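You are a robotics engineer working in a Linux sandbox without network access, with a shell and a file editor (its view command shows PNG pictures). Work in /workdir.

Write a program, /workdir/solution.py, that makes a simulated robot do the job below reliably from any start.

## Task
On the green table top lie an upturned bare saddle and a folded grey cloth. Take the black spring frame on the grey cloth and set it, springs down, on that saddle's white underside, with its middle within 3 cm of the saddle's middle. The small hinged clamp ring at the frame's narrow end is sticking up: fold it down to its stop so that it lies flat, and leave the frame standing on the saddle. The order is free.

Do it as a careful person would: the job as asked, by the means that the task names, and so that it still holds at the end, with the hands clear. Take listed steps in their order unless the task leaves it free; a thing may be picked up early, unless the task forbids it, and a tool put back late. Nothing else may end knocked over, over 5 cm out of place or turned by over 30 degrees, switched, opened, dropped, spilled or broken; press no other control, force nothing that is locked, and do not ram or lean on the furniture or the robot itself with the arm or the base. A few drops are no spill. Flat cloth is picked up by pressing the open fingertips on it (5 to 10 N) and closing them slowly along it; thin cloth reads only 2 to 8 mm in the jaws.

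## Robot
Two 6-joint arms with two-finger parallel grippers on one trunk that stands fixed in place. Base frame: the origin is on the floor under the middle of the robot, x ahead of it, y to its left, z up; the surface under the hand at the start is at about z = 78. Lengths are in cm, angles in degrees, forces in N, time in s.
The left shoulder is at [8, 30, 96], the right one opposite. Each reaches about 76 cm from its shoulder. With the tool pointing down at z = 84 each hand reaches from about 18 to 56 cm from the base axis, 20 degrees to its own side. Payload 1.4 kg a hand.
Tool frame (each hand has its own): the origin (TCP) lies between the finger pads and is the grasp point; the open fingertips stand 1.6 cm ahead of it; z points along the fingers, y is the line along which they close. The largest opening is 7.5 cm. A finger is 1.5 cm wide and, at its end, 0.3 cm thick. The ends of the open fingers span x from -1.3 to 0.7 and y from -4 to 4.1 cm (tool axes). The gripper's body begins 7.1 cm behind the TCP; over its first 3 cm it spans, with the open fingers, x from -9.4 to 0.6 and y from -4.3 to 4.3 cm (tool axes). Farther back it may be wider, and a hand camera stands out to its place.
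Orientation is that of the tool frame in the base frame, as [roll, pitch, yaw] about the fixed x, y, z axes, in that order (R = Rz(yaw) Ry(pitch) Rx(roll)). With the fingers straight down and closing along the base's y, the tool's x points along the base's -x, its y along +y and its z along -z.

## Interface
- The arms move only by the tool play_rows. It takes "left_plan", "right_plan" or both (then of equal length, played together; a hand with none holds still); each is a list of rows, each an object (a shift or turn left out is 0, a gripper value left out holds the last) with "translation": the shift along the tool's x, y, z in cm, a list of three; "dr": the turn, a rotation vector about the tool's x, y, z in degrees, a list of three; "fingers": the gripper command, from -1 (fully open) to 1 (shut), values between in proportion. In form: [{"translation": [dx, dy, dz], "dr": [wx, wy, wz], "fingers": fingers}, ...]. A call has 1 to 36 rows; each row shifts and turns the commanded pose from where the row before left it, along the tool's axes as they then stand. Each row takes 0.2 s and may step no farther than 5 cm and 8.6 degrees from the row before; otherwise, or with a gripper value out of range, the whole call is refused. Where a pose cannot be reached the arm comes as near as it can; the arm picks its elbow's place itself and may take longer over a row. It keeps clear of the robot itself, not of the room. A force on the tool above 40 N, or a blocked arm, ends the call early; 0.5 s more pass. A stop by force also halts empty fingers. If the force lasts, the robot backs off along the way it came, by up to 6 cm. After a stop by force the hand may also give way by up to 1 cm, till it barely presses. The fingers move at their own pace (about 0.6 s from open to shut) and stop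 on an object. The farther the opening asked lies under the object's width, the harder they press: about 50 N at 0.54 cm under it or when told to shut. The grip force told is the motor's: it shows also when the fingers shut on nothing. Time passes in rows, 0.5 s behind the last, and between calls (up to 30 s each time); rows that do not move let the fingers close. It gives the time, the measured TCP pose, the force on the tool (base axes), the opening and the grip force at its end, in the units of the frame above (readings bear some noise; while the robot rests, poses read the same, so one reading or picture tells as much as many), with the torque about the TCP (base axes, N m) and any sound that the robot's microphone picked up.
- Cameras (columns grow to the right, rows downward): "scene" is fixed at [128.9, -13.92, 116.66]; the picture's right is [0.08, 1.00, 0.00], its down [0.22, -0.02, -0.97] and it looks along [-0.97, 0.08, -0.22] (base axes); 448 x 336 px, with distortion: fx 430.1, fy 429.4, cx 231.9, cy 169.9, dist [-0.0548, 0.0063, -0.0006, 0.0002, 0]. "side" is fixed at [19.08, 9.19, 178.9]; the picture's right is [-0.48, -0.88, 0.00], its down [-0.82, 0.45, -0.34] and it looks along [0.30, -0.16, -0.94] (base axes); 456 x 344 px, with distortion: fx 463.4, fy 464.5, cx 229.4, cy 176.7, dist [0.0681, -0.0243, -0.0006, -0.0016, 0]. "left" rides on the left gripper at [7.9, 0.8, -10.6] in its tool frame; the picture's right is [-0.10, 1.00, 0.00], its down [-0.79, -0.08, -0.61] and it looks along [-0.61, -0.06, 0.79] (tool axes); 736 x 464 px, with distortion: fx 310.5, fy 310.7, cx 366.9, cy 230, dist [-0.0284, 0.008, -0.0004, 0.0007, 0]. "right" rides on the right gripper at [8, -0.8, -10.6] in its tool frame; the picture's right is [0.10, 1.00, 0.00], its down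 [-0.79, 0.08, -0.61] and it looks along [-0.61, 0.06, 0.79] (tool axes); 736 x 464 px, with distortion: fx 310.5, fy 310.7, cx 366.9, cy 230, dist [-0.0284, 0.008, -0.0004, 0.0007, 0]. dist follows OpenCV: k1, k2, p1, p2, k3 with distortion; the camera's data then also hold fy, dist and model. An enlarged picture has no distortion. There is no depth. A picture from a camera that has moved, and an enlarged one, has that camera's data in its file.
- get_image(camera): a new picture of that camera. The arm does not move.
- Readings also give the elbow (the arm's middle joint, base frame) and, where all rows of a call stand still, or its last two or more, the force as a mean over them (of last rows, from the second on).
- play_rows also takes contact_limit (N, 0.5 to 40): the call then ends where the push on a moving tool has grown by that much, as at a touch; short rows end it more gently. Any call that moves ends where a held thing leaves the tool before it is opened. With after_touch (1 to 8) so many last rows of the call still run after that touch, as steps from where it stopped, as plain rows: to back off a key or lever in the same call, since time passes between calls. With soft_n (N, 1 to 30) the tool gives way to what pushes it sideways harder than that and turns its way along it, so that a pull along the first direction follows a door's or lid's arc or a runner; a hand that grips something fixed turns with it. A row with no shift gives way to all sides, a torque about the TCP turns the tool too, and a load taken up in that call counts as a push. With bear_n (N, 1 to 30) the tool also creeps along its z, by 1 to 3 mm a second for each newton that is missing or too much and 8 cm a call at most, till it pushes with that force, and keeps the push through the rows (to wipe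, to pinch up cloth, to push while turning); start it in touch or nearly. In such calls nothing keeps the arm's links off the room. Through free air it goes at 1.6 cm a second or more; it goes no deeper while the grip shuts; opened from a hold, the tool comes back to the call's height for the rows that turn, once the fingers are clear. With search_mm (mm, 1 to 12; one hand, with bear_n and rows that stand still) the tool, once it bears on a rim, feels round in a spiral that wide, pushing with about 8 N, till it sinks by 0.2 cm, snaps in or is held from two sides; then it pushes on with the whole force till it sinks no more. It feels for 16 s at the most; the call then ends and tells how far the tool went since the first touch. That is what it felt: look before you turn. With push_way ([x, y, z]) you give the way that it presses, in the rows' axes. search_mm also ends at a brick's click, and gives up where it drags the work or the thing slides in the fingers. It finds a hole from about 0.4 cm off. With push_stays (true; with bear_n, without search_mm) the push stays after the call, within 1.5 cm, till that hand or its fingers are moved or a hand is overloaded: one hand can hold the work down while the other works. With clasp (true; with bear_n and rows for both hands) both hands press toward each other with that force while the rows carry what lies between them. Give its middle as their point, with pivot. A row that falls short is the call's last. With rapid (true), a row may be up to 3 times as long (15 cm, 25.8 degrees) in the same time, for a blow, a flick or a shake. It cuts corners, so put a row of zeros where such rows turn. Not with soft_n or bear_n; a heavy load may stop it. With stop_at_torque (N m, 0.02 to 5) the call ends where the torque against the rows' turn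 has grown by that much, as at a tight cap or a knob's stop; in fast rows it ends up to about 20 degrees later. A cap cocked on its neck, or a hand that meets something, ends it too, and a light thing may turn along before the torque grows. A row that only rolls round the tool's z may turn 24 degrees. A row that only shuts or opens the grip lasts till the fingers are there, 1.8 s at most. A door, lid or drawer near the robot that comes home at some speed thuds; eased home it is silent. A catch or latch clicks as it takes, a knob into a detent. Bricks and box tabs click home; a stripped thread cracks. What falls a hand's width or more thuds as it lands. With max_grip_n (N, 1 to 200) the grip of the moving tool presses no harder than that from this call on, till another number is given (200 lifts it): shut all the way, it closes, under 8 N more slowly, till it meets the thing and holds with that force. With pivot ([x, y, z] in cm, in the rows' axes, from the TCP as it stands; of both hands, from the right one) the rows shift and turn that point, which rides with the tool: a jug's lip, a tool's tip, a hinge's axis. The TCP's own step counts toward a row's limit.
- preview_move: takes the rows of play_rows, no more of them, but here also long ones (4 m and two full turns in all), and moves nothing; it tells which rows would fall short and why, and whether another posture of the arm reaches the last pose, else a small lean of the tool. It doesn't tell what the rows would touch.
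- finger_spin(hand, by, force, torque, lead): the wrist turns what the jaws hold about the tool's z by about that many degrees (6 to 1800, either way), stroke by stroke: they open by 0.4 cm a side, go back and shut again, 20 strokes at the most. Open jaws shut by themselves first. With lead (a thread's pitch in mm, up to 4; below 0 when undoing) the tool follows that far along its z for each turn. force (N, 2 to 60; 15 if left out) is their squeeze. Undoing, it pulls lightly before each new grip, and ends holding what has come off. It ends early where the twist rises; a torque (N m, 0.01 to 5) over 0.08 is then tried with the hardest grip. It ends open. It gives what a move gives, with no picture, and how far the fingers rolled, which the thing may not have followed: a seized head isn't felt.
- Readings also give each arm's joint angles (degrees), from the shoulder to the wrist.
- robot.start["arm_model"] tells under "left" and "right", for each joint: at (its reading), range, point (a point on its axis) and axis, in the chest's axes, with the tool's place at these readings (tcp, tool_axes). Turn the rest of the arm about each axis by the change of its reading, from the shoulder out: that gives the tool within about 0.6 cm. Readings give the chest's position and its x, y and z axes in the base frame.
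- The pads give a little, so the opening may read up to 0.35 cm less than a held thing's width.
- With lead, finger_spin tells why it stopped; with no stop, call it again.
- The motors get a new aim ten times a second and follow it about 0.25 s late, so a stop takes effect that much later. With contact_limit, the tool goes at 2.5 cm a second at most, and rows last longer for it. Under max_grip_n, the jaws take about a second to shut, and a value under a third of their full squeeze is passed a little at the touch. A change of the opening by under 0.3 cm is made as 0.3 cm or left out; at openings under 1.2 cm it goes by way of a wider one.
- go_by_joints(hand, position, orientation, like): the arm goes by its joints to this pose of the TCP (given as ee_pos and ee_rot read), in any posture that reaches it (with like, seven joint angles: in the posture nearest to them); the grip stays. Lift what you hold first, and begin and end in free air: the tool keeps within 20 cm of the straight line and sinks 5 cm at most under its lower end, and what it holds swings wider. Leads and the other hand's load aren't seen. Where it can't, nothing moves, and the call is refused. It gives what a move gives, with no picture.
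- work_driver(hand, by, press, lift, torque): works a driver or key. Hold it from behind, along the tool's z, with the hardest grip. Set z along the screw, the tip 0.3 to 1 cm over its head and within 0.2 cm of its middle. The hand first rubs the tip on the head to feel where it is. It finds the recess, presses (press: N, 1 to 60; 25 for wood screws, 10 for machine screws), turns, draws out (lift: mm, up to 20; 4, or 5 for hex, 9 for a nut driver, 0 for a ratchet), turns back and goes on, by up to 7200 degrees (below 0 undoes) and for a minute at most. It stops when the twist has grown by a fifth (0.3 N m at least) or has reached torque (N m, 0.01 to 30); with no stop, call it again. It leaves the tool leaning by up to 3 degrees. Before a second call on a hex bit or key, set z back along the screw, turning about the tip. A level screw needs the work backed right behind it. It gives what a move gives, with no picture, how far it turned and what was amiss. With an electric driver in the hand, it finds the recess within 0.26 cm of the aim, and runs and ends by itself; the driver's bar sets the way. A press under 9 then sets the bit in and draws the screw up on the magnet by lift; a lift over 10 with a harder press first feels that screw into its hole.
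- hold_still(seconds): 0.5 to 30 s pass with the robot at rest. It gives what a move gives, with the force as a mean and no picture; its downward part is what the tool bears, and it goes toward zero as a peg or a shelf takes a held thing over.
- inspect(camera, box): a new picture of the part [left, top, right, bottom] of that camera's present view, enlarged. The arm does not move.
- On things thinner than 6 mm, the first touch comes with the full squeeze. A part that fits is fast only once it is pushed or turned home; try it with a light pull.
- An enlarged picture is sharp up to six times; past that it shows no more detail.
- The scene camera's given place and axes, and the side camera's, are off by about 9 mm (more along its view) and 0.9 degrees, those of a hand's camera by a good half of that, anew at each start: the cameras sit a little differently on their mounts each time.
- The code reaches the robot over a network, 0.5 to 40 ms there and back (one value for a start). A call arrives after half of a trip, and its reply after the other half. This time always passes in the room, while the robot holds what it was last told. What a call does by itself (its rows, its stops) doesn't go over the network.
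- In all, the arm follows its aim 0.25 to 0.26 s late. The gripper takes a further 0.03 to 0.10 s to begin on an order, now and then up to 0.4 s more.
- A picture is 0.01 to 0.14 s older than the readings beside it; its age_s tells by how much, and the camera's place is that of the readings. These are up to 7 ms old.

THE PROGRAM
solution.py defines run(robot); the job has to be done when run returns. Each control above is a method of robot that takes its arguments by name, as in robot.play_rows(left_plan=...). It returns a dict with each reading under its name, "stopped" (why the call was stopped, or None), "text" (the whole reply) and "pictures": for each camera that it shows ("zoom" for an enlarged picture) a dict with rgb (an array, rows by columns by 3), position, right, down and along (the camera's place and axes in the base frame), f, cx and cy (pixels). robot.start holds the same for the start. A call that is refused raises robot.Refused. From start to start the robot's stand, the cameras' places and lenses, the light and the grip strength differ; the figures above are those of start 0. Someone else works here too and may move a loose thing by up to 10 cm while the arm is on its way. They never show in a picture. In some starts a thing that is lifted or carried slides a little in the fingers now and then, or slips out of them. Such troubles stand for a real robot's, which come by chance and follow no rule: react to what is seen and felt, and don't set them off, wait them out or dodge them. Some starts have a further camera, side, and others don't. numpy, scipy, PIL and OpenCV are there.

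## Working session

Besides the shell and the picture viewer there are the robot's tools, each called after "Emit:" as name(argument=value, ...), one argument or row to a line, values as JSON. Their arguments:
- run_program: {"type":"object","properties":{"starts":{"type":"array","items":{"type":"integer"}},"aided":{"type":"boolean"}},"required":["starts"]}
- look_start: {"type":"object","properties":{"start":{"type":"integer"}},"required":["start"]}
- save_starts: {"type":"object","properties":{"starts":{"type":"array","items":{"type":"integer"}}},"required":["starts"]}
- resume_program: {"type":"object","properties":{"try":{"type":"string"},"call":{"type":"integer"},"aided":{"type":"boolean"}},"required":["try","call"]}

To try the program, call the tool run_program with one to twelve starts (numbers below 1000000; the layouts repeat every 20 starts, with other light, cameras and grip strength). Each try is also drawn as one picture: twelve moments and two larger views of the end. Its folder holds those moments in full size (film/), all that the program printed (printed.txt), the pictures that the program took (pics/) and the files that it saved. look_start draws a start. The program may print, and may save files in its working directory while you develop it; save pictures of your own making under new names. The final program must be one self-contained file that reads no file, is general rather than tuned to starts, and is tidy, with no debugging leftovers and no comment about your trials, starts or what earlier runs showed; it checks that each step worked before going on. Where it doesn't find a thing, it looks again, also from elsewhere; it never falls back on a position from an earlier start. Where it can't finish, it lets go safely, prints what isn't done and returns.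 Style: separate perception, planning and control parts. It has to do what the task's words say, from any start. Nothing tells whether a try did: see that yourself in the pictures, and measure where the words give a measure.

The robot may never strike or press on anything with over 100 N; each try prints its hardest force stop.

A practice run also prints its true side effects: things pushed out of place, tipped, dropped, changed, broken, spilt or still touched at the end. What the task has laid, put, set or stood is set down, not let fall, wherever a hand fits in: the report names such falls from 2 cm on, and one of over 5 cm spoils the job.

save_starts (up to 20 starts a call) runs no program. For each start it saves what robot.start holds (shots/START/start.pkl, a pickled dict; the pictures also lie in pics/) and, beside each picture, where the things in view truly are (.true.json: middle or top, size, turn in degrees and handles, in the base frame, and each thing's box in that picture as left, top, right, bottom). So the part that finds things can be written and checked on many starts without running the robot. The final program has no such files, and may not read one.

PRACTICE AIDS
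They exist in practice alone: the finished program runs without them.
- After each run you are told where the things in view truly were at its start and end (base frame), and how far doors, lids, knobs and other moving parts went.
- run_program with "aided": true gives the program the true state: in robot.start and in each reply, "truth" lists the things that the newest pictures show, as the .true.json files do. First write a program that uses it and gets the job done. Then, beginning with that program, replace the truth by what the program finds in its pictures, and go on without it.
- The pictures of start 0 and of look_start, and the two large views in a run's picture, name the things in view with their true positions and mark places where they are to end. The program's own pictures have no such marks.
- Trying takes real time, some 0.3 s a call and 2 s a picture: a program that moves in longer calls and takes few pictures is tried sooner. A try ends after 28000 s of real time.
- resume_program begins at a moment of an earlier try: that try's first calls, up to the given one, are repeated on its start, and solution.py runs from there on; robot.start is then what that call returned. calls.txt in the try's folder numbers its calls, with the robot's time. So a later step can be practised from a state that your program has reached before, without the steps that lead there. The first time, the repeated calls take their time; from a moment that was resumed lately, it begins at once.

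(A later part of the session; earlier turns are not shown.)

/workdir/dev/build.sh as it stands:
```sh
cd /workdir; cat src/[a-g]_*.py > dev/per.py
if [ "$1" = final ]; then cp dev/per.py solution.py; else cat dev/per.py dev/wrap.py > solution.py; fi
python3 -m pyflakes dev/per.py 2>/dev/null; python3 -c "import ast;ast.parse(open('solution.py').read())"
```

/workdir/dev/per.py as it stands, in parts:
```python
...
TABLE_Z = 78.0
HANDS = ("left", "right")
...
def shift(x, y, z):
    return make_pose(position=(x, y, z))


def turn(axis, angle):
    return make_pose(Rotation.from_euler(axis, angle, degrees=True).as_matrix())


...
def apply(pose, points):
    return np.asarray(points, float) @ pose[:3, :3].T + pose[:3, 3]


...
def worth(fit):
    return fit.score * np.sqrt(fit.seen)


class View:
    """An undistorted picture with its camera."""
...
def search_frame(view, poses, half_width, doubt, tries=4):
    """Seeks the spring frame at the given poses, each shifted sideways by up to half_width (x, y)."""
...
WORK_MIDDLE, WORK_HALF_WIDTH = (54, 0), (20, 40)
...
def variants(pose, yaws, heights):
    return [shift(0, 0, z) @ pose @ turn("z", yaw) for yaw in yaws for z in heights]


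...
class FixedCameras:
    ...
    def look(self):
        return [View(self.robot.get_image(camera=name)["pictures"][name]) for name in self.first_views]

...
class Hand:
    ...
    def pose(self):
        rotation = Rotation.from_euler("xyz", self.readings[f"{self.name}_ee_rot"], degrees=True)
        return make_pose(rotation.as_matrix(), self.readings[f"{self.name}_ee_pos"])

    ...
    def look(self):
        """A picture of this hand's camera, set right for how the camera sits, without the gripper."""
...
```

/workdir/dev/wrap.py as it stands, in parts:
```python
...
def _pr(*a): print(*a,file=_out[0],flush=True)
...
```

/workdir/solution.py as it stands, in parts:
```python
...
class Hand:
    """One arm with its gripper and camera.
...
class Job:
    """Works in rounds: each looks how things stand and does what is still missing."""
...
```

Emit:
resume_program(
  try="031_start377732",
  call=58,
  aided=true,
)

```text
start 377732: the program ran to its end; ended at 88 s after 1 calls; force stops 0; side effects: saddle frame was dropped, not set down; spring frame was let fall 11 cm into its place; picture: runs/035_start377732/film.png
truly, at the start (base frame, cm): spring frame middle [51.9, 13.0, 84.3], turned -90.0 degrees; bicycle saddle middle [50.9, -17.6, 82.4], turned -111.0 degrees; seat post clamp middle [53.6, 13.0, 89.3], turned to 80.0 degrees (shut 0.0, open 100.0); flange nut middle [46.0, -31.6, 78.3], turned -50.0 degrees; flange nut middle [50.1, -36.6, 78.3], turned -21.0 degrees; flange nut middle [52.0, -33.7, 78.3], turned -67.0 degrees; flange nut middle [52.2, -35.0, 78.3], turned -44.0 degrees; flange nut middle [53.9, -32.0, 78.3], turned -90.0 degrees; folded cleaning cloth middle [52.0, 13.0, 79.0], turned -90.0 degrees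; torn bag of nuts middle [67.2, -38.7, 79.4]; water bottle middle [62.9, -65.0, 81.0], turned -53.0 degrees
truly, at the end (base frame, cm): spring frame middle [45.1, 6.3, 83.2], turned -147.0 degrees; bicycle saddle middle [50.9, -17.6, 82.4], turned -111.0 degrees; seat post clamp middle [46.5, 3.1, 86.1], turned to -0.0 degrees (shut 0.0, open 100.0); flange nut middle [46.0, -31.6, 78.3], turned -50.0 degrees; flange nut middle [50.1, -36.6, 78.3], turned -21.0 degrees; flange nut middle [52.0, -33.7, 78.3], turned -67.0 degrees; flange nut middle [52.2, -35.0, 78.3], turned -44.0 degrees; folded cleaning cloth middle [52.1, 14.0, 79.0], turned -92.0 degrees; flange nut middle [53.9, -32.0, 78.3], turned -90.0 degrees; torn bag of nuts middle [67.2, -38.7, 79.4]; bottle cap middle [54.3, -71.6, 81.0], turned -53.0 degrees; water bottle middle [62.9, -65.0, 81.0], turned -53.0 degrees
truly, parts that move: seat post clamp turns from 0 (shut) to 100 (open) degrees: 80 at the start, -0 to 80 on the way, -0 at the end
stopped in row 7 (left hand): the held thing left the tool; the commanded pose is now the measured one [51.84, -2.0, 100.42] [-175.7, 61.9, 161.0] 0.0 40.4 None
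[('spring frame', [45.1, 6.3, 83.2], -147.0, 11)]
```

```bash
cd /workdir && cp dev/final_029.py solution.py && cmp solution.py runs/029_start219/solution.py && echo restored; ls runs | tail -5
```

```text
restored
031_start999935
032_start250031
033_start250031
034_start377732
035_start377732
```

```bash
cd /workdir && cat > dev/v_drop.py <<'E'

# ---- test: let the frame go part-way through the first transit
_play=Hand.play; _bo=Job.bring_over; _d={'armed':False,'done':False}
def _bo2(s,*a):
    _d['armed']=not _d['done']
    try: return _bo(s,*a)
    finally: _d['armed']=False
Job.bring_over=_bo2
def _play2(s,rows):
    if _d['armed'] and not _d['done'] and len(rows)>8:
        _d['done']=True
        u=(abs(s.robot.start['pictures']['scene']['position'][0])*7.31)%1
        k=int((0.1+0.75*u)*len(rows)); rows=[dict(r) for r in rows[:k+2]]; rows[k]['fingers']=-1.0
        _pr('DROP at',k,u); _play(s,rows); _play(s,[{'translation':[0,0,-2]}]*2); _play(s,[{'fingers':1.0}])
        s.robot.get_image(camera='scene')
        s.readings=dict(s.readings,stopped='test drop'); return
    _play(s,rows)
Hand.play=_play2
E
sh dev/build.sh && cat dev/v_drop.py >> solution.py
```

```text
(no output)
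```

Emit:
run_program(
  starts=[300,301,302,303,304,305,306,307,308,309],
  aided=true,
)

```text
start 300: the program ran to its end; ended at 132 s after 92 calls; force stops 0; side effects: none; picture: runs/036_start300/film.png
truly, at the start (base frame, cm): spring frame middle [51.9, 13.0, 84.3], turned -90.0 degrees; bicycle saddle middle [50.9, -17.6, 82.4], turned -111.0 degrees; seat post clamp middle [53.6, 13.0, 89.3], turned to 80.0 degrees (shut 0.0, open 100.0); flange nut middle [46.0, -31.6, 78.3], turned -50.0 degrees; flange nut middle [52.0, -33.7, 78.3], turned -67.0 degrees; flange nut middle [52.2, -35.0, 78.3], turned -44.0 degrees; flange nut middle [53.9, -32.0, 78.3], turned -90.0 degrees; folded cleaning cloth middle [52.0, 13.0, 79.0], turned -90.0 degrees; torn bag of nuts middle [67.2, -38.7, 79.4]; water bottle middle [62.9, -65.0, 81.0], turned -53.0 degrees; bottle cap middle [54.3, -71.6, 81.0], turned -53.0 degrees
truly, at the end (base frame, cm): spring frame middle [50.8, -17.7, 90.1], turned -84.0 degrees; bicycle saddle middle [50.8, -17.9, 82.4], turned -110.0 degrees; seat post clamp middle [54.1, -17.4, 93.2], turned to -0.0 degrees (shut 0.0, open 100.0); flange nut middle [46.0, -31.6, 78.3], turned -50.0 degrees; flange nut middle [50.1, -36.6, 78.3], turned -21.0 degrees; flange nut middle [52.0, -33.7, 78.3], turned -67.0 degrees; flange nut middle [52.2, -35.0, 78.3], turned -44.0 degrees; flange nut middle [53.9, -32.0, 78.3], turned -90.0 degrees; folded cleaning cloth middle [52.0, 13.0, 79.0], turned -90.0 degrees; torn bag of nuts middle [67.2, -38.7, 79.4]; bottle cap middle [54.3, -71.6, 81.0], turned -53.0 degrees; water bottle middle [62.9, -65.0, 81.0], turned -53.0 degrees
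truly, parts that move: seat post clamp turns from 0 (shut) to 100 (open) degrees: 80 at the start, -0 to 80 on the way, -0 at the end; seat post clamp turns from 0 (shut) to 100 (open) degrees: 29.8 at the start, -0 to 29.8 on the way, -0 at the end; seat post clamp turns from 0 (shut) to 100 (open) degrees: -0 at the start, -0 to -0 on the way, -0 at the end; seat post clamp turns from 0 (shut) to 100 (open) degrees: -0 at the start, -0 to -0 on the way, -0 at the end; seat post clamp turns from 0 (shut) to 100 (open) degrees: -0 at the start, -0 to -0 on the way, -0 at the end
Looking again: the spring frame has left the fingers

start 301: the program ran to its end; ended at 160 s after 103 calls; force stops 0; side effects: none; picture: runs/036_start301/film.png
truly, at the start (base frame, cm): spring frame middle [56.9, 18.0, 84.3], turned -90.0 degrees; bicycle saddle middle [55.9, -12.6, 82.4], turned -111.0 degrees; seat post clamp middle [58.6, 18.0, 89.3], turned to 80.0 degrees (shut 0.0, open 100.0); flange nut middle [51.0, -26.6, 78.3], turned -50.0 degrees; flange nut middle [55.1, -31.6, 78.3], turned -21.0 degrees; flange nut middle [57.0, -28.7, 78.3], turned -67.0 degrees; flange nut middle [57.2, -30.0, 78.3], turned -44.0 degrees; flange nut middle [58.9, -27.0, 78.3], turned -90.0 degrees; folded cleaning cloth middle [57.0, 18.0, 79.0], turned -90.0 degrees; torn bag of nuts middle [72.2, -33.7, 79.4]; water bottle middle [67.9, -60.0, 81.0], turned -53.0 degrees
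truly, at the end (base frame, cm): spring frame middle [55.6, -12.6, 90.1], turned -84.0 degrees; bicycle saddle middle [55.8, -13.3, 82.4], turned -113.0 degrees; seat post clamp middle [58.8, -12.2, 93.2], turned to -0.0 degrees (shut 0.0, open 100.0); flange nut middle [51.0, -26.6, 78.3], turned -50.0 degrees; flange nut middle [55.1, -31.6, 78.3], turned -21.0 degrees; flange nut middle [57.2, -30.0, 78.3], turned -44.0 degrees; flange nut middle [57.0, -28.7, 78.3], turned -67.0 degrees; flange nut middle [58.9, -27.0, 78.3], turned -90.0 degrees; folded cleaning cloth middle [57.5, 20.4, 79.0], turned -100.0 degrees; bottle cap middle [59.3, -66.6, 81.0], turned -53.0 degrees; torn bag of nuts middle [72.2, -33.7, 79.4]; water bottle middle [67.9, -60.0, 81.0], turned -53.0 degrees
truly, parts that move: seat post clamp turns from 0 (shut) to 100 (open) degrees: 80 at the start, -0 to 80 on the way, -0 at the end; seat post clamp turns from 0 (shut) to 100 (open) degrees: 24.6 at the start, -0 to 24.6 on the way, -0 at the end; seat post clamp turns from 0 (shut) to 100 (open) degrees: -0 at the start, -0 to -0 on the way, -0 at the end; seat post clamp turns from 0 (shut) to 100 (open) degrees: -0 at the start, -0 to -0 on the way, -0 at the end; seat post clamp turns from 0 (shut) to 100 (open) degrees: -0 at the start, -0 to -0 on the way, -0 at the end
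Looking again: the spring frame has left the fingers
Looking again: stopped in row 8 (right hand): the held thing left the tool; the commanded pose is now the measured one

start 302: the program ran to its end; ended at 199 s after 137 calls; force stops 0; side effects: none; picture: runs/036_start302/film.png
truly, at the start (base frame, cm): spring frame middle [56.9, 13.0, 84.3], turned -90.0 degrees; bicycle saddle middle [55.9, -17.6, 82.4], turned -111.0 degrees; seat post clamp middle [58.6, 13.0, 89.3], turned to 80.0 degrees (shut 0.0, open 100.0); flange nut middle [51.0, -31.6, 78.3], turned -50.0 degrees; flange nut middle [55.1, -36.6, 78.3], turned -21.0 degrees; flange nut middle [57.0, -33.7, 78.3], turned -67.0 degrees; flange nut middle [57.2, -35.0, 78.3], turned -44.0 degrees; flange nut middle [58.9, -32.0, 78.3], turned -90.0 degrees; folded cleaning cloth middle [57.0, 13.0, 79.0], turned -90.0 degrees; torn bag of nuts middle [72.2, -38.7, 79.4]
truly, at the end (base frame, cm): spring frame middle [55.9, -18.2, 90.1], turned -134.0 degrees; bicycle saddle middle [55.9, -17.6, 82.4], turned -111.0 degrees; seat post clamp middle [58.3, -20.5, 93.2], turned to -0.0 degrees (shut 0.0, open 100.0); flange nut middle [51.0, -31.6, 78.3], turned -50.0 degrees; flange nut middle [55.1, -36.6, 78.3], turned -21.0 degrees; flange nut middle [57.0, -33.7, 78.3], turned -67.0 degrees; flange nut middle [57.2, -35.0, 78.3], turned -44.0 degrees; flange nut middle [58.9, -32.0, 78.3], turned -90.0 degrees; folded cleaning cloth middle [57.7, 13.7, 79.0], turned -87.0 degrees; torn bag of nuts middle [72.2, -38.7, 79.4]; bottle cap middle [59.3, -71.6, 81.0], turned -53.0 degrees
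truly, parts that move: seat post clamp turns from 0 (shut) to 100 (open) degrees: 80 at the start, -0 to 80 on the way, -0 at the end; seat post clamp turns from 0 (shut) to 100 (open) degrees: 29.6 at the start, 16.1 to 29.6 on the way, 16.1 at the end; seat post clamp turns from 0 (shut) to 100 (open) degrees: -0 at the start, -0 to -0 on the way, -0 at the end; seat post clamp turns from 0 (shut) to 100 (open) degrees: -0 at the start, -0 to -0 on the way, -0 at the end; seat post clamp turns from 0 (shut) to 100 (open) degrees: 16.1 at the start, -0 to 16.1 on the way, -0 at the end; seat post clamp turns from 0 (shut) to 100 (open) degrees: -0 at the start, -0 to -0 on the way, -0 at the end
Looking again: stopped in row 9 (left hand): the held thing left the tool; the commanded pose is now the measured one
Looking again: the spring frame has left the fingers
Looking again: stopped in row 9 (left hand): the held thing left the tool; the commanded pose is now the measured one

start 303: the program ran to its end; ended at 117 s after 80 calls; force stops 0; side effects: none; picture: runs/036_start303/film.png
truly, at the start (base frame, cm): spring frame middle [51.9, 13.0, 84.3], turned -90.0 degrees; bicycle saddle middle [50.9, -17.6, 82.4], turned -111.0 degrees; seat post clamp middle [53.6, 13.0, 89.3], turned to 80.0 degrees (shut 0.0, open 100.0); flange nut middle [46.0, -31.6, 78.3], turned -50.0 degrees; flange nut middle [50.1, -36.6, 78.3], turned -21.0 degrees; flange nut middle [52.0, -33.7, 78.3], turned -67.0 degrees; flange nut middle [52.2, -35.0, 78.3], turned -44.0 degrees; flange nut middle [53.9, -32.0, 78.3], turned -90.0 degrees; folded cleaning cloth middle [52.0, 13.0, 79.0], turned -90.0 degrees; torn bag of nuts middle [67.2,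 -38.7, 79.4]; water bottle middle [62.9, -65.0, 81.0], turned -53.0 degrees; bottle cap middle [54.3, -71.6, 81.0], turned -53.0 degrees
truly, at the end (base frame, cm): spring frame middle [50.3, -17.2, 90.1], turned -83.0 degrees; bicycle saddle middle [50.9, -17.6, 82.4], turned -111.0 degrees; seat post clamp middle [53.6, -16.8, 93.2], turned to -0.0 degrees (shut 0.0, open 100.0); flange nut middle [46.0, -31.6, 78.3], turned -50.0 degrees; flange nut middle [50.1, -36.6, 78.3], turned -21.0 degrees; flange nut middle [52.0, -33.7, 78.3], turned -67.0 degrees; flange nut middle [52.2, -35.0, 78.3], turned -44.0 degrees; flange nut middle [53.9, -32.0, 78.3], turned -90.0 degrees; folded cleaning cloth middle [52.0, 13.0, 79.0], turned -90.0 degrees; torn bag of nuts middle [67.2, -38.7, 79.4]; bottle cap middle [54.3, -71.6, 81.0], turned -53.0 degrees; water bottle middle [62.9, -65.0, 81.0], turned -53.0 degrees
truly, parts that move: seat post clamp turns from 0 (shut) to 100 (open) degrees: 80 at the start, -0 to 80 on the way, -0 at the end; seat post clamp turns from 0 (shut) to 100 (open) degrees: 30.2 at the start, 19.9 to 30.2 on the way, 19.9 at the end; seat post clamp turns from 0 (shut) to 100 (open) degrees: -0 at the start, -0 to -0 on the way, -0 at the end; seat post clamp turns from 0 (shut) to 100 (open) degrees: -0 at the start, -0 to -0 on the way, -0 at the end; seat post clamp turns from 0 (shut) to 100 (open) degrees: 2.1 at the start, 2.1 to 2.1 on the way, 2.1 at the end; seat post clamp turns from 0 (shut) to 100 (open) degrees: 0.6 at the start, 0.6 to 0.6 on the way, 0.6 at the end
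Looking again: the spring frame has left the fingers

start 304: the program ran to its end; ended at 129 s after 90 calls; force stops 0; side effects: rag was pushed out of place; picture: runs/036_start304/film.png
truly, at the start (base frame, cm): spring frame middle [56.9, 18.0, 84.3], turned -90.0 degrees; bicycle saddle middle [55.9, -12.6, 82.4], turned -111.0 degrees; seat post clamp middle [58.6, 18.0, 89.3], turned to 80.0 degrees (shut 0.0, open 100.0); flange nut middle [51.0, -26.6, 78.3], turned -50.0 degrees; flange nut middle [55.1, -31.6, 78.3], turned -21.0 degrees; flange nut middle [57.0, -28.7, 78.3], turned -67.0 degrees; flange nut middle [57.2, -30.0, 78.3], turned -44.0 degrees; flange nut middle [58.9, -27.0, 78.3], turned -90.0 degrees; folded cleaning cloth middle [57.0, 18.0, 79.0], turned -90.0 degrees; torn bag of nuts middle [72.2, -33.7, 79.4]; water bottle middle [67.9, -60.0, 81.0], turned -53.0 degrees; bottle cap middle [59.3, -66.6, 81.0], turned -53.0 degrees
truly, at the end (base frame, cm): spring frame middle [55.3, -13.6, 90.1], turned -135.0 degrees; bicycle saddle middle [55.8, -13.2, 82.4], turned -111.0 degrees; seat post clamp middle [57.6, -15.9, 93.2], turned to -0.0 degrees (shut 0.0, open 100.0); flange nut middle [51.0, -26.6, 78.3], turned -50.0 degrees; flange nut middle [55.1, -31.6, 78.3], turned -21.0 degrees; flange nut middle [57.2, -30.0, 78.3], turned -44.0 degrees; flange nut middle [57.0, -28.7, 78.3], turned -67.0 degrees; flange nut middle [58.9, -27.0, 78.3], turned -90.0 degrees; folded cleaning cloth middle [57.5, 24.1, 79.0], turned -68.0 degrees; torn bag of nuts middle [72.2, -33.7, 79.4]; bottle cap middle [59.3, -66.6, 81.0], turned -53.0 degrees; water bottle middle [67.9, -60.0, 81.0], turned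 -53.0 degrees
truly, parts that move: seat post clamp turns from 0 (shut) to 100 (open) degrees: 80 at the start, -0 to 80 on the way, -0 at the end; seat post clamp turns from 0 (shut) to 100 (open) degrees: 25.7 at the start, -0 to 25.7 on the way, -0 at the end; seat post clamp turns from 0 (shut) to 100 (open) degrees: -0 at the start, -0 to -0 on the way, -0 at the end; seat post clamp turns from 0 (shut) to 100 (open) degrees: -0 at the start, -0 to -0 on the way, -0 at the end; seat post clamp turns from 0 (shut) to 100 (open) degrees: -0 at the start, -0 to -0 on the way, -0 at the end
Looking again: the spring frame has left the fingers

start 305: the program ran to its end; ended at 480 s after 201 calls; force stops 0; side effects: saddle frame tipped; saddle frame was dropped, not set down; spring frame was let fall 8 cm into its place; picture: runs/036_start305/film.png
truly, at the start (base frame, cm): spring frame middle [56.9, 13.0, 84.3], turned -90.0 degrees; bicycle saddle middle [55.9, -17.6, 82.4], turned -111.0 degrees; seat post clamp middle [58.6, 13.0, 89.3], turned to 80.0 degrees (shut 0.0, open 100.0); flange nut middle [51.0, -31.6, 78.3], turned -50.0 degrees; flange nut middle [55.1, -36.6, 78.3], turned -21.0 degrees; flange nut middle [57.0, -33.7, 78.3], turned -67.0 degrees; flange nut middle [57.2, -35.0, 78.3], turned -44.0 degrees; flange nut middle [58.9, -32.0, 78.3], turned -90.0 degrees; folded cleaning cloth middle [57.0, 13.0, 79.0], turned -90.0 degrees; torn bag of nuts middle [72.2, -38.7, 79.4]
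truly, at the end (base frame, cm): spring frame middle [58.4, -4.2, 86.1], turned -116.0 degrees; bicycle saddle middle [56.1, -18.0, 82.4], turned -109.0 degrees; seat post clamp middle [62.6, -3.2, 87.4], turned to -0.0 degrees (shut 0.0, open 100.0); flange nut middle [51.0, -31.6, 78.3], turned -50.0 degrees; flange nut middle [55.1, -36.6, 78.3], turned -21.0 degrees; flange nut middle [57.0, -33.7, 78.3], turned -67.0 degrees; flange nut middle [57.2, -35.0, 78.3], turned -44.0 degrees; flange nut middle [58.9, -32.0, 78.3], turned -90.0 degrees; folded cleaning cloth middle [57.0, 13.0, 79.0], turned -90.0 degrees; torn bag of nuts middle [72.2, -38.7, 79.4]
truly, parts that move: seat post clamp turns from 0 (shut) to 100 (open) degrees: 80 at the start, -0 to 80 on the way, -0 at the end; seat post clamp turns from 0 (shut) to 100 (open) degrees: 22.8 at the start, -0 to 22.8 on the way, -0 at the end; seat post clamp turns from 0 (shut) to 100 (open) degrees: -0 at the start, -0 to -0 on the way, -0 at the end; seat post clamp turns from 0 (shut) to 100 (open) degrees: -0 at the start, -0 to -0 on the way, -0 at the end; seat post clamp turns from 0 (shut) to 100 (open) degrees: -0 at the start, -0 to -0 on the way, -0 at the end
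Looking again: the spring frame has left the fingers
Looking again: the spring frame wasn't found
Looking again: the spring frame wasn't found
Looking again: the spring frame wasn't found
Looking again: the spring frame wasn't found
Looking again: the spring frame wasn't found
Looking again: the spring frame wasn't found
Looking again: the spring frame wasn't found
Looking again: the spring frame wasn't found
Looking again: the spring frame wasn't found
Looking again: the spring frame wasn't found
Looking again: the spring frame wasn't found
Not done: the clamp ring wasn't seen to lie flat.
Not done: the spring frame wasn't seen to stand in the middle of the saddle.

start 306: the program ran to its end; ended at 481 s after 204 calls; force stops 0; side effects: saddle frame tipped; saddle frame was dropped, not set down; spring frame was let fall 9 cm into its place; picture: runs/036_start306/film.png
truly, at the start (base frame, cm): spring frame middle [51.9, 13.0, 84.3], turned -90.0 degrees; bicycle saddle middle [50.9, -17.6, 82.4], turned -111.0 degrees; seat post clamp middle [53.6, 13.0, 89.3], turned to 80.0 degrees (shut 0.0, open 100.0); flange nut middle [46.0, -31.6, 78.3], turned -50.0 degrees; flange nut middle [50.1, -36.6, 78.3], turned -21.0 degrees; flange nut middle [52.0, -33.7, 78.3], turned -67.0 degrees; flange nut middle [52.2, -35.0, 78.3], turned -44.0 degrees; flange nut middle [53.9, -32.0, 78.3], turned -90.0 degrees; folded cleaning cloth middle [52.0, 13.0, 79.0], turned -90.0 degrees; torn bag of nuts middle [67.2, -38.7, 79.4]; water bottle middle [62.9, -65.0, 81.0], turned -53.0 degrees
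truly, at the end (base frame, cm): spring frame middle [54.7, -2.3, 86.1], turned -135.0 degrees; bicycle saddle middle [50.3, -17.1, 82.4], turned -121.0 degrees; seat post clamp middle [58.9, -2.7, 87.5], turned to -0.0 degrees (shut 0.0, open 100.0); flange nut middle [46.0, -31.6, 78.3], turned -50.0 degrees; flange nut middle [50.1, -36.6, 78.3], turned -21.0 degrees; flange nut middle [52.2, -35.0, 78.3], turned -44.0 degrees; flange nut middle [52.0, -33.7, 78.3], turned -67.0 degrees; flange nut middle [53.9, -32.0, 78.3], turned -90.0 degrees; folded cleaning cloth middle [52.1, 14.3, 79.0], turned -92.0 degrees; torn bag of nuts middle [67.2, -38.7, 79.4]; bottle cap middle [54.3, -71.6, 81.0], turned -53.0 degrees; water bottle middle [62.9, -65.0, 81.0], turned -53.0 degrees
truly, parts that move: seat post clamp turns from 0 (shut) to 100 (open) degrees: 80 at the start, -0 to 80 on the way, -0 at the end; seat post clamp turns from 0 (shut) to 100 (open) degrees: 26.2 at the start, -0 to 26.2 on the way, -0 at the end; seat post clamp turns from 0 (shut) to 100 (open) degrees: -0 at the start, -0 to -0 on the way, -0 at the end; seat post clamp turns from 0 (shut) to 100 (open) degrees: -0 at the start, -0 to -0 on the way, -0 at the end; seat post clamp turns from 0 (shut) to 100 (open) degrees: -0 at the start, -0 to -0 on the way, -0 at the end
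Looking again: stopped in row 8 (left hand): the held thing left the tool; the commanded pose is now the measured one
Looking again: the spring frame has left the fingers
Looking again: the spring frame wasn't found
Looking again: the spring frame wasn't found
Looking again: the spring frame wasn't found
Looking again: the spring frame wasn't found
Looking again: the spring frame wasn't found
Looking again: the spring frame wasn't found
Looking again: the spring frame wasn't found
Looking again: the spring frame wasn't found
Looking again: the spring frame wasn't found
Looking again: the spring frame wasn't found
Not done: the clamp ring wasn't seen to lie flat.
Not done: the spring frame wasn't seen to stand in the middle of the saddle.

start 307: the program ran to its end; ended at 473 s after 201 calls; force stops 0; side effects: saddle frame tipped; saddle frame was dropped, not set down; spring frame was let fall 9 cm into its place; picture: runs/036_start307/film.png
truly, at the start (base frame, cm): spring frame middle [56.9, 18.0, 84.3], turned -90.0 degrees; bicycle saddle middle [55.9, -12.6, 82.4], turned -111.0 degrees; seat post clamp middle [58.6, 18.0, 89.3], turned to 80.0 degrees (shut 0.0, open 100.0); flange nut middle [51.0, -26.6, 78.3], turned -50.0 degrees; flange nut middle [55.1, -31.6, 78.3], turned -21.0 degrees; flange nut middle [57.0, -28.7, 78.3], turned -67.0 degrees; flange nut middle [57.2, -30.0, 78.3], turned -44.0 degrees; flange nut middle [58.9, -27.0, 78.3], turned -90.0 degrees; folded cleaning cloth middle [57.0, 18.0, 79.0], turned -90.0 degrees; torn bag of nuts middle [72.2, -33.7, 79.4]; water bottle middle [67.9, -60.0, 81.0], turned -53.0 degrees; bottle cap middle [59.3, -66.6, 81.0], turned -53.0 degrees
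truly, at the end (base frame, cm): spring frame middle [64.2, 2.2, 85.5], turned -131.0 degrees; bicycle saddle middle [55.6, -11.5, 83.2], turned -118.0 degrees; seat post clamp middle [68.4, 0.6, 85.9], turned to -0.0 degrees (shut 0.0, open 100.0); flange nut middle [51.0, -26.6, 78.3], turned -50.0 degrees; flange nut middle [55.1, -31.6, 78.3], turned -21.0 degrees; flange nut middle [57.2, -30.0, 78.3], turned -44.0 degrees; flange nut middle [57.0, -28.7, 78.3], turned -67.0 degrees; flange nut middle [58.9, -27.0, 78.3], turned -90.0 degrees; folded cleaning cloth middle [57.0, 18.4, 79.0], turned -88.0 degrees; bottle cap middle [59.3, -66.6, 81.0], turned -53.0 degrees; torn bag of nuts middle [72.2, -33.7, 79.4]; water bottle middle [67.9, -60.0, 81.0], turned -53.0 degrees
truly, parts that move: seat post clamp turns from 0 (shut) to 100 (open) degrees: 80 at the start, -0 to 80 on the way, -0 at the end; seat post clamp turns from 0 (shut) to 100 (open) degrees: 30.6 at the start, -0 to 30.6 on the way, -0 at the end; seat post clamp turns from 0 (shut) to 100 (open) degrees: -0 at the start, -0 to -0 on the way, -0 at the end; seat post clamp turns from 0 (shut) to 100 (open) degrees: -0 at the start, -0 to -0 on the way, -0 at the end; seat post clamp turns from 0 (shut) to 100 (open) degrees: -0 at the start, -0 to -0 on the way, -0 at the end
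Looking again: the spring frame has left the fingers
Looking again: the spring frame wasn't found
Looking again: the spring frame wasn't found
Looking again: the spring frame wasn't found
Looking again: the spring frame wasn't found
Looking again: the spring frame wasn't found
Looking again: the spring frame wasn't found
Looking again: the spring frame wasn't found
Looking again: the spring frame wasn't found
Looking again: the spring frame wasn't found
Looking again: the spring frame wasn't found
Looking again: the spring frame wasn't found
Not done: the clamp ring wasn't seen to lie flat.
Not done: the spring frame wasn't seen to stand in the middle of the saddle.

start 308: the program ran to its end; ended at 483 s after 201 calls; force stops 0; side effects: saddle frame tipped; saddle frame was dropped, not set down; spring frame was let fall 9 cm into its place; picture: runs/036_start308/film.png
truly, at the start (base frame, cm): spring frame middle [56.9, 13.0, 84.3], turned -90.0 degrees; bicycle saddle middle [55.9, -17.6, 82.4], turned -111.0 degrees; seat post clamp middle [58.6, 13.0, 89.3], turned to 80.0 degrees (shut 0.0, open 100.0); flange nut middle [51.0, -31.6, 78.3], turned -50.0 degrees; flange nut middle [55.1, -36.6, 78.3], turned -21.0 degrees; flange nut middle [57.0, -33.7, 78.3], turned -67.0 degrees; flange nut middle [57.2, -35.0, 78.3], turned -44.0 degrees; flange nut middle [58.9, -32.0, 78.3], turned -90.0 degrees; folded cleaning cloth middle [57.0, 13.0, 79.0], turned -90.0 degrees; torn bag of nuts middle [72.2, -38.7, 79.4]
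truly, at the end (base frame, cm): spring frame middle [59.2, -4.0, 86.1], turned -120.0 degrees; bicycle saddle middle [55.8, -17.6, 82.4], turned -112.0 degrees; seat post clamp middle [63.5, -3.3, 87.3], turned to -0.0 degrees (shut 0.0, open 100.0); flange nut middle [51.0, -31.6, 78.3], turned -50.0 degrees; flange nut middle [55.1, -36.6, 78.3], turned -21.0 degrees; flange nut middle [57.0, -33.7, 78.3], turned -67.0 degrees; flange nut middle [57.2, -35.0, 78.3], turned -44.0 degrees; flange nut middle [58.9, -32.0, 78.3], turned -90.0 degrees; folded cleaning cloth middle [57.0, 13.0, 79.0], turned -90.0 degrees; torn bag of nuts middle [72.2, -38.7, 79.4]
truly, parts that move: seat post clamp turns from 0 (shut) to 100 (open) degrees: 80 at the start, -0 to 80 on the way, -0 at the end; seat post clamp turns from 0 (shut) to 100 (open) degrees: 13.2 at the start, -0 to 13.2 on the way, -0 at the end; seat post clamp turns from 0 (shut) to 100 (open) degrees: -0 at the start, -0 to -0 on the way, -0 at the end; seat post clamp turns from 0 (shut) to 100 (open) degrees: -0 at the start, -0 to -0 on the way, -0 at the end; seat post clamp turns from 0 (shut) to 100 (open) degrees: -0 at the start, -0 to -0 on the way, -0 at the end
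Looking again: the spring frame has left the fingers
Looking again: the spring frame wasn't found
Looking again: the spring frame wasn't found
Looking again: the spring frame wasn't found
Looking again: the spring frame wasn't found
Looking again: the spring frame wasn't found
Looking again: the spring frame wasn't found
Looking again: the spring frame wasn't found
Looking again: the spring frame wasn't found
Looking again: the spring frame wasn't found
Looking again: the spring frame wasn't found
Looking again: the spring frame wasn't found
Not done: the clamp ring wasn't seen to lie flat.
Not done: the spring frame wasn't seen to stand in the middle of the saddle.

start 309: the program ran to its end; ended at 119 s after 81 calls; force stops 0; side effects: none; picture: runs/036_start309/film.png
truly, at the start (base frame, cm): spring frame middle [51.9, 13.0, 84.3], turned -90.0 degrees; bicycle saddle middle [50.9, -17.6, 82.4], turned -111.0 degrees; seat post clamp middle [53.6, 13.0, 89.3], turned to 80.0 degrees (shut 0.0, open 100.0); flange nut middle [46.0, -31.6, 78.3], turned -50.0 degrees; flange nut middle [50.1, -36.6, 78.3], turned -21.0 degrees; flange nut middle [52.0, -33.7, 78.3], turned -67.0 degrees; flange nut middle [52.2, -35.0, 78.3], turned -44.0 degrees; flange nut middle [53.9, -32.0, 78.3], turned -90.0 degrees; folded cleaning cloth middle [52.0, 13.0, 79.0], turned -90.0 degrees; torn bag of nuts middle [67.2, -38.7, 79.4]; water bottle middle [62.9, -65.0, 81.0], turned -53.0 degrees; bottle cap middle [54.3, -71.6, 81.0], turned -53.0 degrees
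truly, at the end (base frame, cm): spring frame middle [50.6, -17.8, 90.1], turned -135.0 degrees; bicycle saddle middle [50.9, -17.6, 82.4], turned -111.0 degrees; seat post clamp middle [52.9, -20.1, 93.2], turned to -0.0 degrees (shut 0.0, open 100.0); flange nut middle [46.0, -31.6, 78.3], turned -50.0 degrees; flange nut middle [50.1, -36.6, 78.3], turned -21.0 degrees; flange nut middle [52.2, -35.0, 78.3], turned -44.0 degrees; flange nut middle [52.0, -33.7, 78.3], turned -67.0 degrees; flange nut middle [53.9, -32.0, 78.3], turned -90.0 degrees; folded cleaning cloth middle [52.0, 13.1, 79.0], turned -90.0 degrees; torn bag of nuts middle [67.2, -38.7, 79.4]; bottle cap middle [54.3, -71.6, 81.0], turned -53.0 degrees; water bottle middle [62.9, -65.0, 81.0], turned -53.0 degrees
truly, parts that move: seat post clamp turns from 0 (shut) to 100 (open) degrees: 80 at the start, -0 to 80 on the way, -0 at the end; seat post clamp turns from 0 (shut) to 100 (open) degrees: 31.8 at the start, -0 to 31.8 on the way, -0 at the end; seat post clamp turns from 0 (shut) to 100 (open) degrees: -0 at the start, -0 to -0 on the way, -0 at the end; seat post clamp turns from 0 (shut) to 100 (open) degrees: -0 at the start, -0 to -0 on the way, -0 at the end; seat post clamp turns from 0 (shut) to 100 (open) degrees: -0 at the start, -0 to -0 on the way, -0 at the end
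Looking again: the spring frame has left the fingers
```

```bash
cd /workdir && cp dev/final_029.py solution.py; for s in 0 1 2 3 4 5 6 7 8 9; do echo 30$s $(grep -A6 "^DROP" runs/036_start30$s/log.txt | grep "DROP\|TRUE" | cut -c1-200 | tr '\n' ' '); done
python3 - <<'E'
import pickle,cv2,numpy as np
rows=[]
for s in (305,306,307,308):
    L=pickle.load(open(f'runs/036_start{s}/log.pkl','rb'))
    ims={}
    for n,kw,r in L[-25:]:
        if n=='get_image':
            c=kw['camera']; ims.setdefault(c,[]).append(r['pictures'][c]['rgb'])
    a=[cv2.resize(ims['scene'][0][130:310,90:390],(400,240)),cv2.resize(ims['left'][1][0:330,90:640],(400,240)),cv2.resize(ims['right'][1][0:330,90:640],(400,240))]
    rows.append(np.hstack(a))
cv2.imwrite('dev/tipped.png',np.vstack(rows)[...,::-1])
E
```

```text
300 DROP at 5 0.4682999999999993 #41 get_image scene TRUE spring ([50.4, -0.1, 83.2], -111.0, 11)
301 DROP at 6 0.612700000000018 #41 get_image scene TRUE spring ([52.8, 4.7, 82.3], -95.0, 0) TRUE bicycl ([55.9, -13.2, 82.4], -114.0, 0) TRUE folded ([57.5, 20.4, 79.0], -100.0, 0)
302 DROP at 5 0.4078999999999269 #70 get_image scene TRUE spring ([51.3, 4.9, 83.5], -109.0, 8) TRUE folded ([57.1, 13.2, 79.0], -91.0, 0)
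303 DROP at 3 0.310799999999972 #41 get_image scene TRUE spring ([46.1, 4.1, 83.4], -82.0, 10) TRUE seat p -0.0
304 DROP at 4 0.3728999999999587 #41 get_image scene TRUE spring ([52.7, 9.8, 82.3], -95.0, 0) TRUE bicycl ([55.8, -13.1, 82.4], -111.0, 0) TRUE folded ([57.5, 24.1, 79.0], -68.0, 0)
305 DROP at 10 0.9683999999997468 #42 get_image scene TRUE spring ([58.4, -4.2, 86.1], -116.0, 65) TRUE bicycl ([56.1, -18.0, 82.4], -109.0, 0)
306 DROP at 7 0.6738000000000284 #59 get_image scene TRUE spring ([54.7, -2.3, 86.1], -135.0, 64) TRUE bicycl ([50.3, -17.1, 82.4], -121.0, 0) TRUE folded ([52.1, 14.3, 79.0], -92.0, 0)
307 DROP at 8 0.7903999999999769 #42 get_image scene TRUE spring ([64.2, 2.2, 85.5], -131.0, 77) TRUE bicycl ([55.6, -11.5, 83.2], -118.0, 9) TRUE folded ([57.0, 18.4, 79.0], -88.0, 0)
308 DROP at 9 0.8980999999999995 #42 get_image scene TRUE spring ([59.2, -4.0, 86.1], -120.0, 66) TRUE bicycl ([55.8, -17.6, 82.4], -112.0, 0)
309 DROP at 5 0.42689999999993233 #40 get_image scene TRUE spring ([51.5, -0.7, 83.2], -111.0, 10) TRUE folded ([52.0, 13.1, 79.0], -90.0, 0)
```

View /workdir/dev/tipped.png

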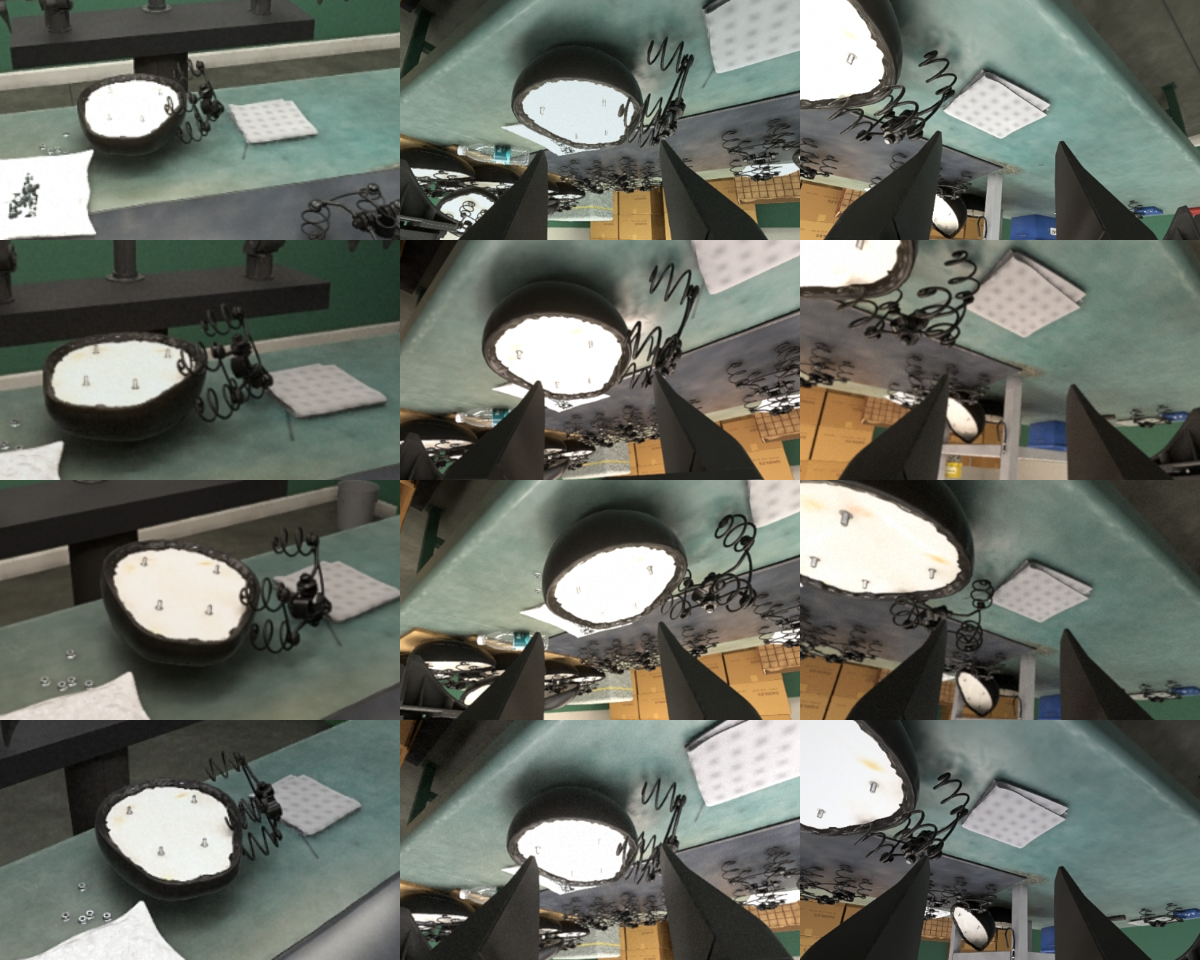

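```bash
cd /workdir && sh dev/build.sh final && cat > dev/t40.py <<'E'
import sys,pickle,time; sys.path.insert(0,'dev')
from per import *
np.set_printoptions(precision=1,suppress=True,linewidth=200)
class R: pass
for s in (305,306,307,308):
    L=pickle.load(open(f'runs/036_start{s}/log.pkl','rb'))
    rb=R(); rb.start=L[0][2]; hands={n:Hand(rb,n) for n in HANDS}
    th=[r['truth'] for n,kw,r in L if n=='get_image'][-3]; th=th['things'] if isinstance(th,dict) else th
    print(s,[(t['centre'],t['yaw'],t['tilt']) for t in th if t['name']=='spring frame' and t['centre'][0]<78 and abs(t['centre'][1])<45])
    pics=[(kw['camera'],r['pictures'][kw['camera']]) for n,kw,r in L if n=='get_image'][-6:]
    for c,p in pics:
        if c in HANDS:
            rb.get_image=lambda camera:{'pictures':{c:p}}; v=hands[c].look()
        else: v=View(p)
        t=time.time()
        poses=[pose@turn('x',roll) for pose in variants(shift(*WORK_MIDDLE,0),range(0,360,10),(TABLE_Z+6.3,)) for roll in (-68,68)]
        f=search_frame(v,poses,WORK_HALF_WIDTH,(3,3,2,10,10,10))
        print('  ',c,f'{f.score:.2f} {f.seen:.2f} worth {worth(f):.2f}',apply(f.pose,(0,0,4.3)),Rotation.from_matrix(f.pose[:3,:3]).as_euler('xyz',degrees=True),f'{time.time()-t:.1f}s')
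E
python3 dev/t40.py; n=0; for d in runs/02[2-9]_* runs/031_* runs/036_*; do ls $d/pics | grep -q side || { echo noside $d; }; done | head
```

```text
305 [([58.4, -4.2, 86.1], -116.0, 65)]
   scene 0.65 1.00 worth 0.65 [55.7 -4.7 84.9] [-66.9   0.8 -26.2] 1.7s
   side 0.73 1.00 worth 0.73 [59.5 -4.  85.7] [-65.4   0.1 -26.8] 2.1s
   left 0.77 0.82 worth 0.69 [56.  -4.9 82.8] [-65.    3.9 -30.8] 1.7s
   left 0.76 1.00 worth 0.76 [58.9 -3.3 84.5] [-61.7   3.4 -30.2] 3.7s
   right 0.56 0.97 worth 0.56 [59.9 -5.4 86.2] [-66.2  -0.3 -29.9] 4.3s
   right 0.62 1.00 worth 0.62 [58.6 -4.5 87.1] [-63.6  -0.  -30. ] 3.5s
306 [([54.7, -2.3, 86.1], -135.0, 64)]
   scene 0.68 1.00 worth 0.68 [52.5 -2.7 86.6] [-65.9   0.6 -44.6] 1.8s
   side 0.80 1.00 worth 0.80 [55.5 -1.9 84.6] [-64.7  -0.2 -45.9] 2.8s
   left 0.75 0.56 worth 0.56 [55.8 -2.3 86.1] [-65.4  -0.2 -43.1] 3.3s
   left 0.69 0.99 worth 0.68 [54.9 -1.9 86. ] [-66.1  -0.4 -42.6] 3.3s
   right 0.50 0.95 worth 0.49 [53.7 -1.5 84.1] [-66.8   4.4 -45. ] 3.0s
   right 0.57 1.00 worth 0.57 [54.5 -3.8 83.3] [-69.    2.6 -45.4] 3.7s
307 [([64.2, 2.2, 85.5], -131.0, 77)]
   scene 0.77 1.00 worth 0.77 [65.   3.1 86.7] [-77.1   6.5 -63.2] 1.9s
   side 0.81 1.00 worth 0.81 [63.2  1.4 85.2] [-77.2   5.3 -63.6] 2.9s
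   left 0.25 1.00 worth 0.25 [70.5 -0.9 84.4] [ 71.8  -0.6 121.1] 2.1s
   left 0.67 1.00 worth 0.67 [64.2  4.3 84.2] [-77.3   7.8 -61.7] 4.1s
   right 0.35 0.71 worth 0.30 [65.1  4.4 87.2] [-73.    4.9 -58.9] 2.2s
   right 0.61 0.98 worth 0.60 [64.1  4.8 87.1] [-74.1   7.4 -61.2] 2.0s
308 [([59.2, -4.0, 86.1], -120.0, 66)]
   scene 0.76 1.00 worth 0.76 [59.1 -2.3 85.7] [-65.5   0.8 -32.1] 2.3s
   side 0.76 1.00 worth 0.76 [59.1 -3.7 84.5] [-65.9   0.6 -30.9] 1.8s
   left 0.72 0.69 worth 0.60 [59.2 -4.1 85.1] [-63.6   1.  -32.7] 2.6s
   left 0.70 0.89 worth 0.66 [59.9 -4.6 87.1] [-64.2  -0.2 -32. ] 3.5s
   right 0.51 0.81 worth 0.46 [58.6 -2.4 86.6] [-66.2  -2.2 -27.2] 2.9s
   right 0.63 0.99 worth 0.63 [60.  -2.1 87. ] [-65.5  -1.  -27. ] 2.1s
```

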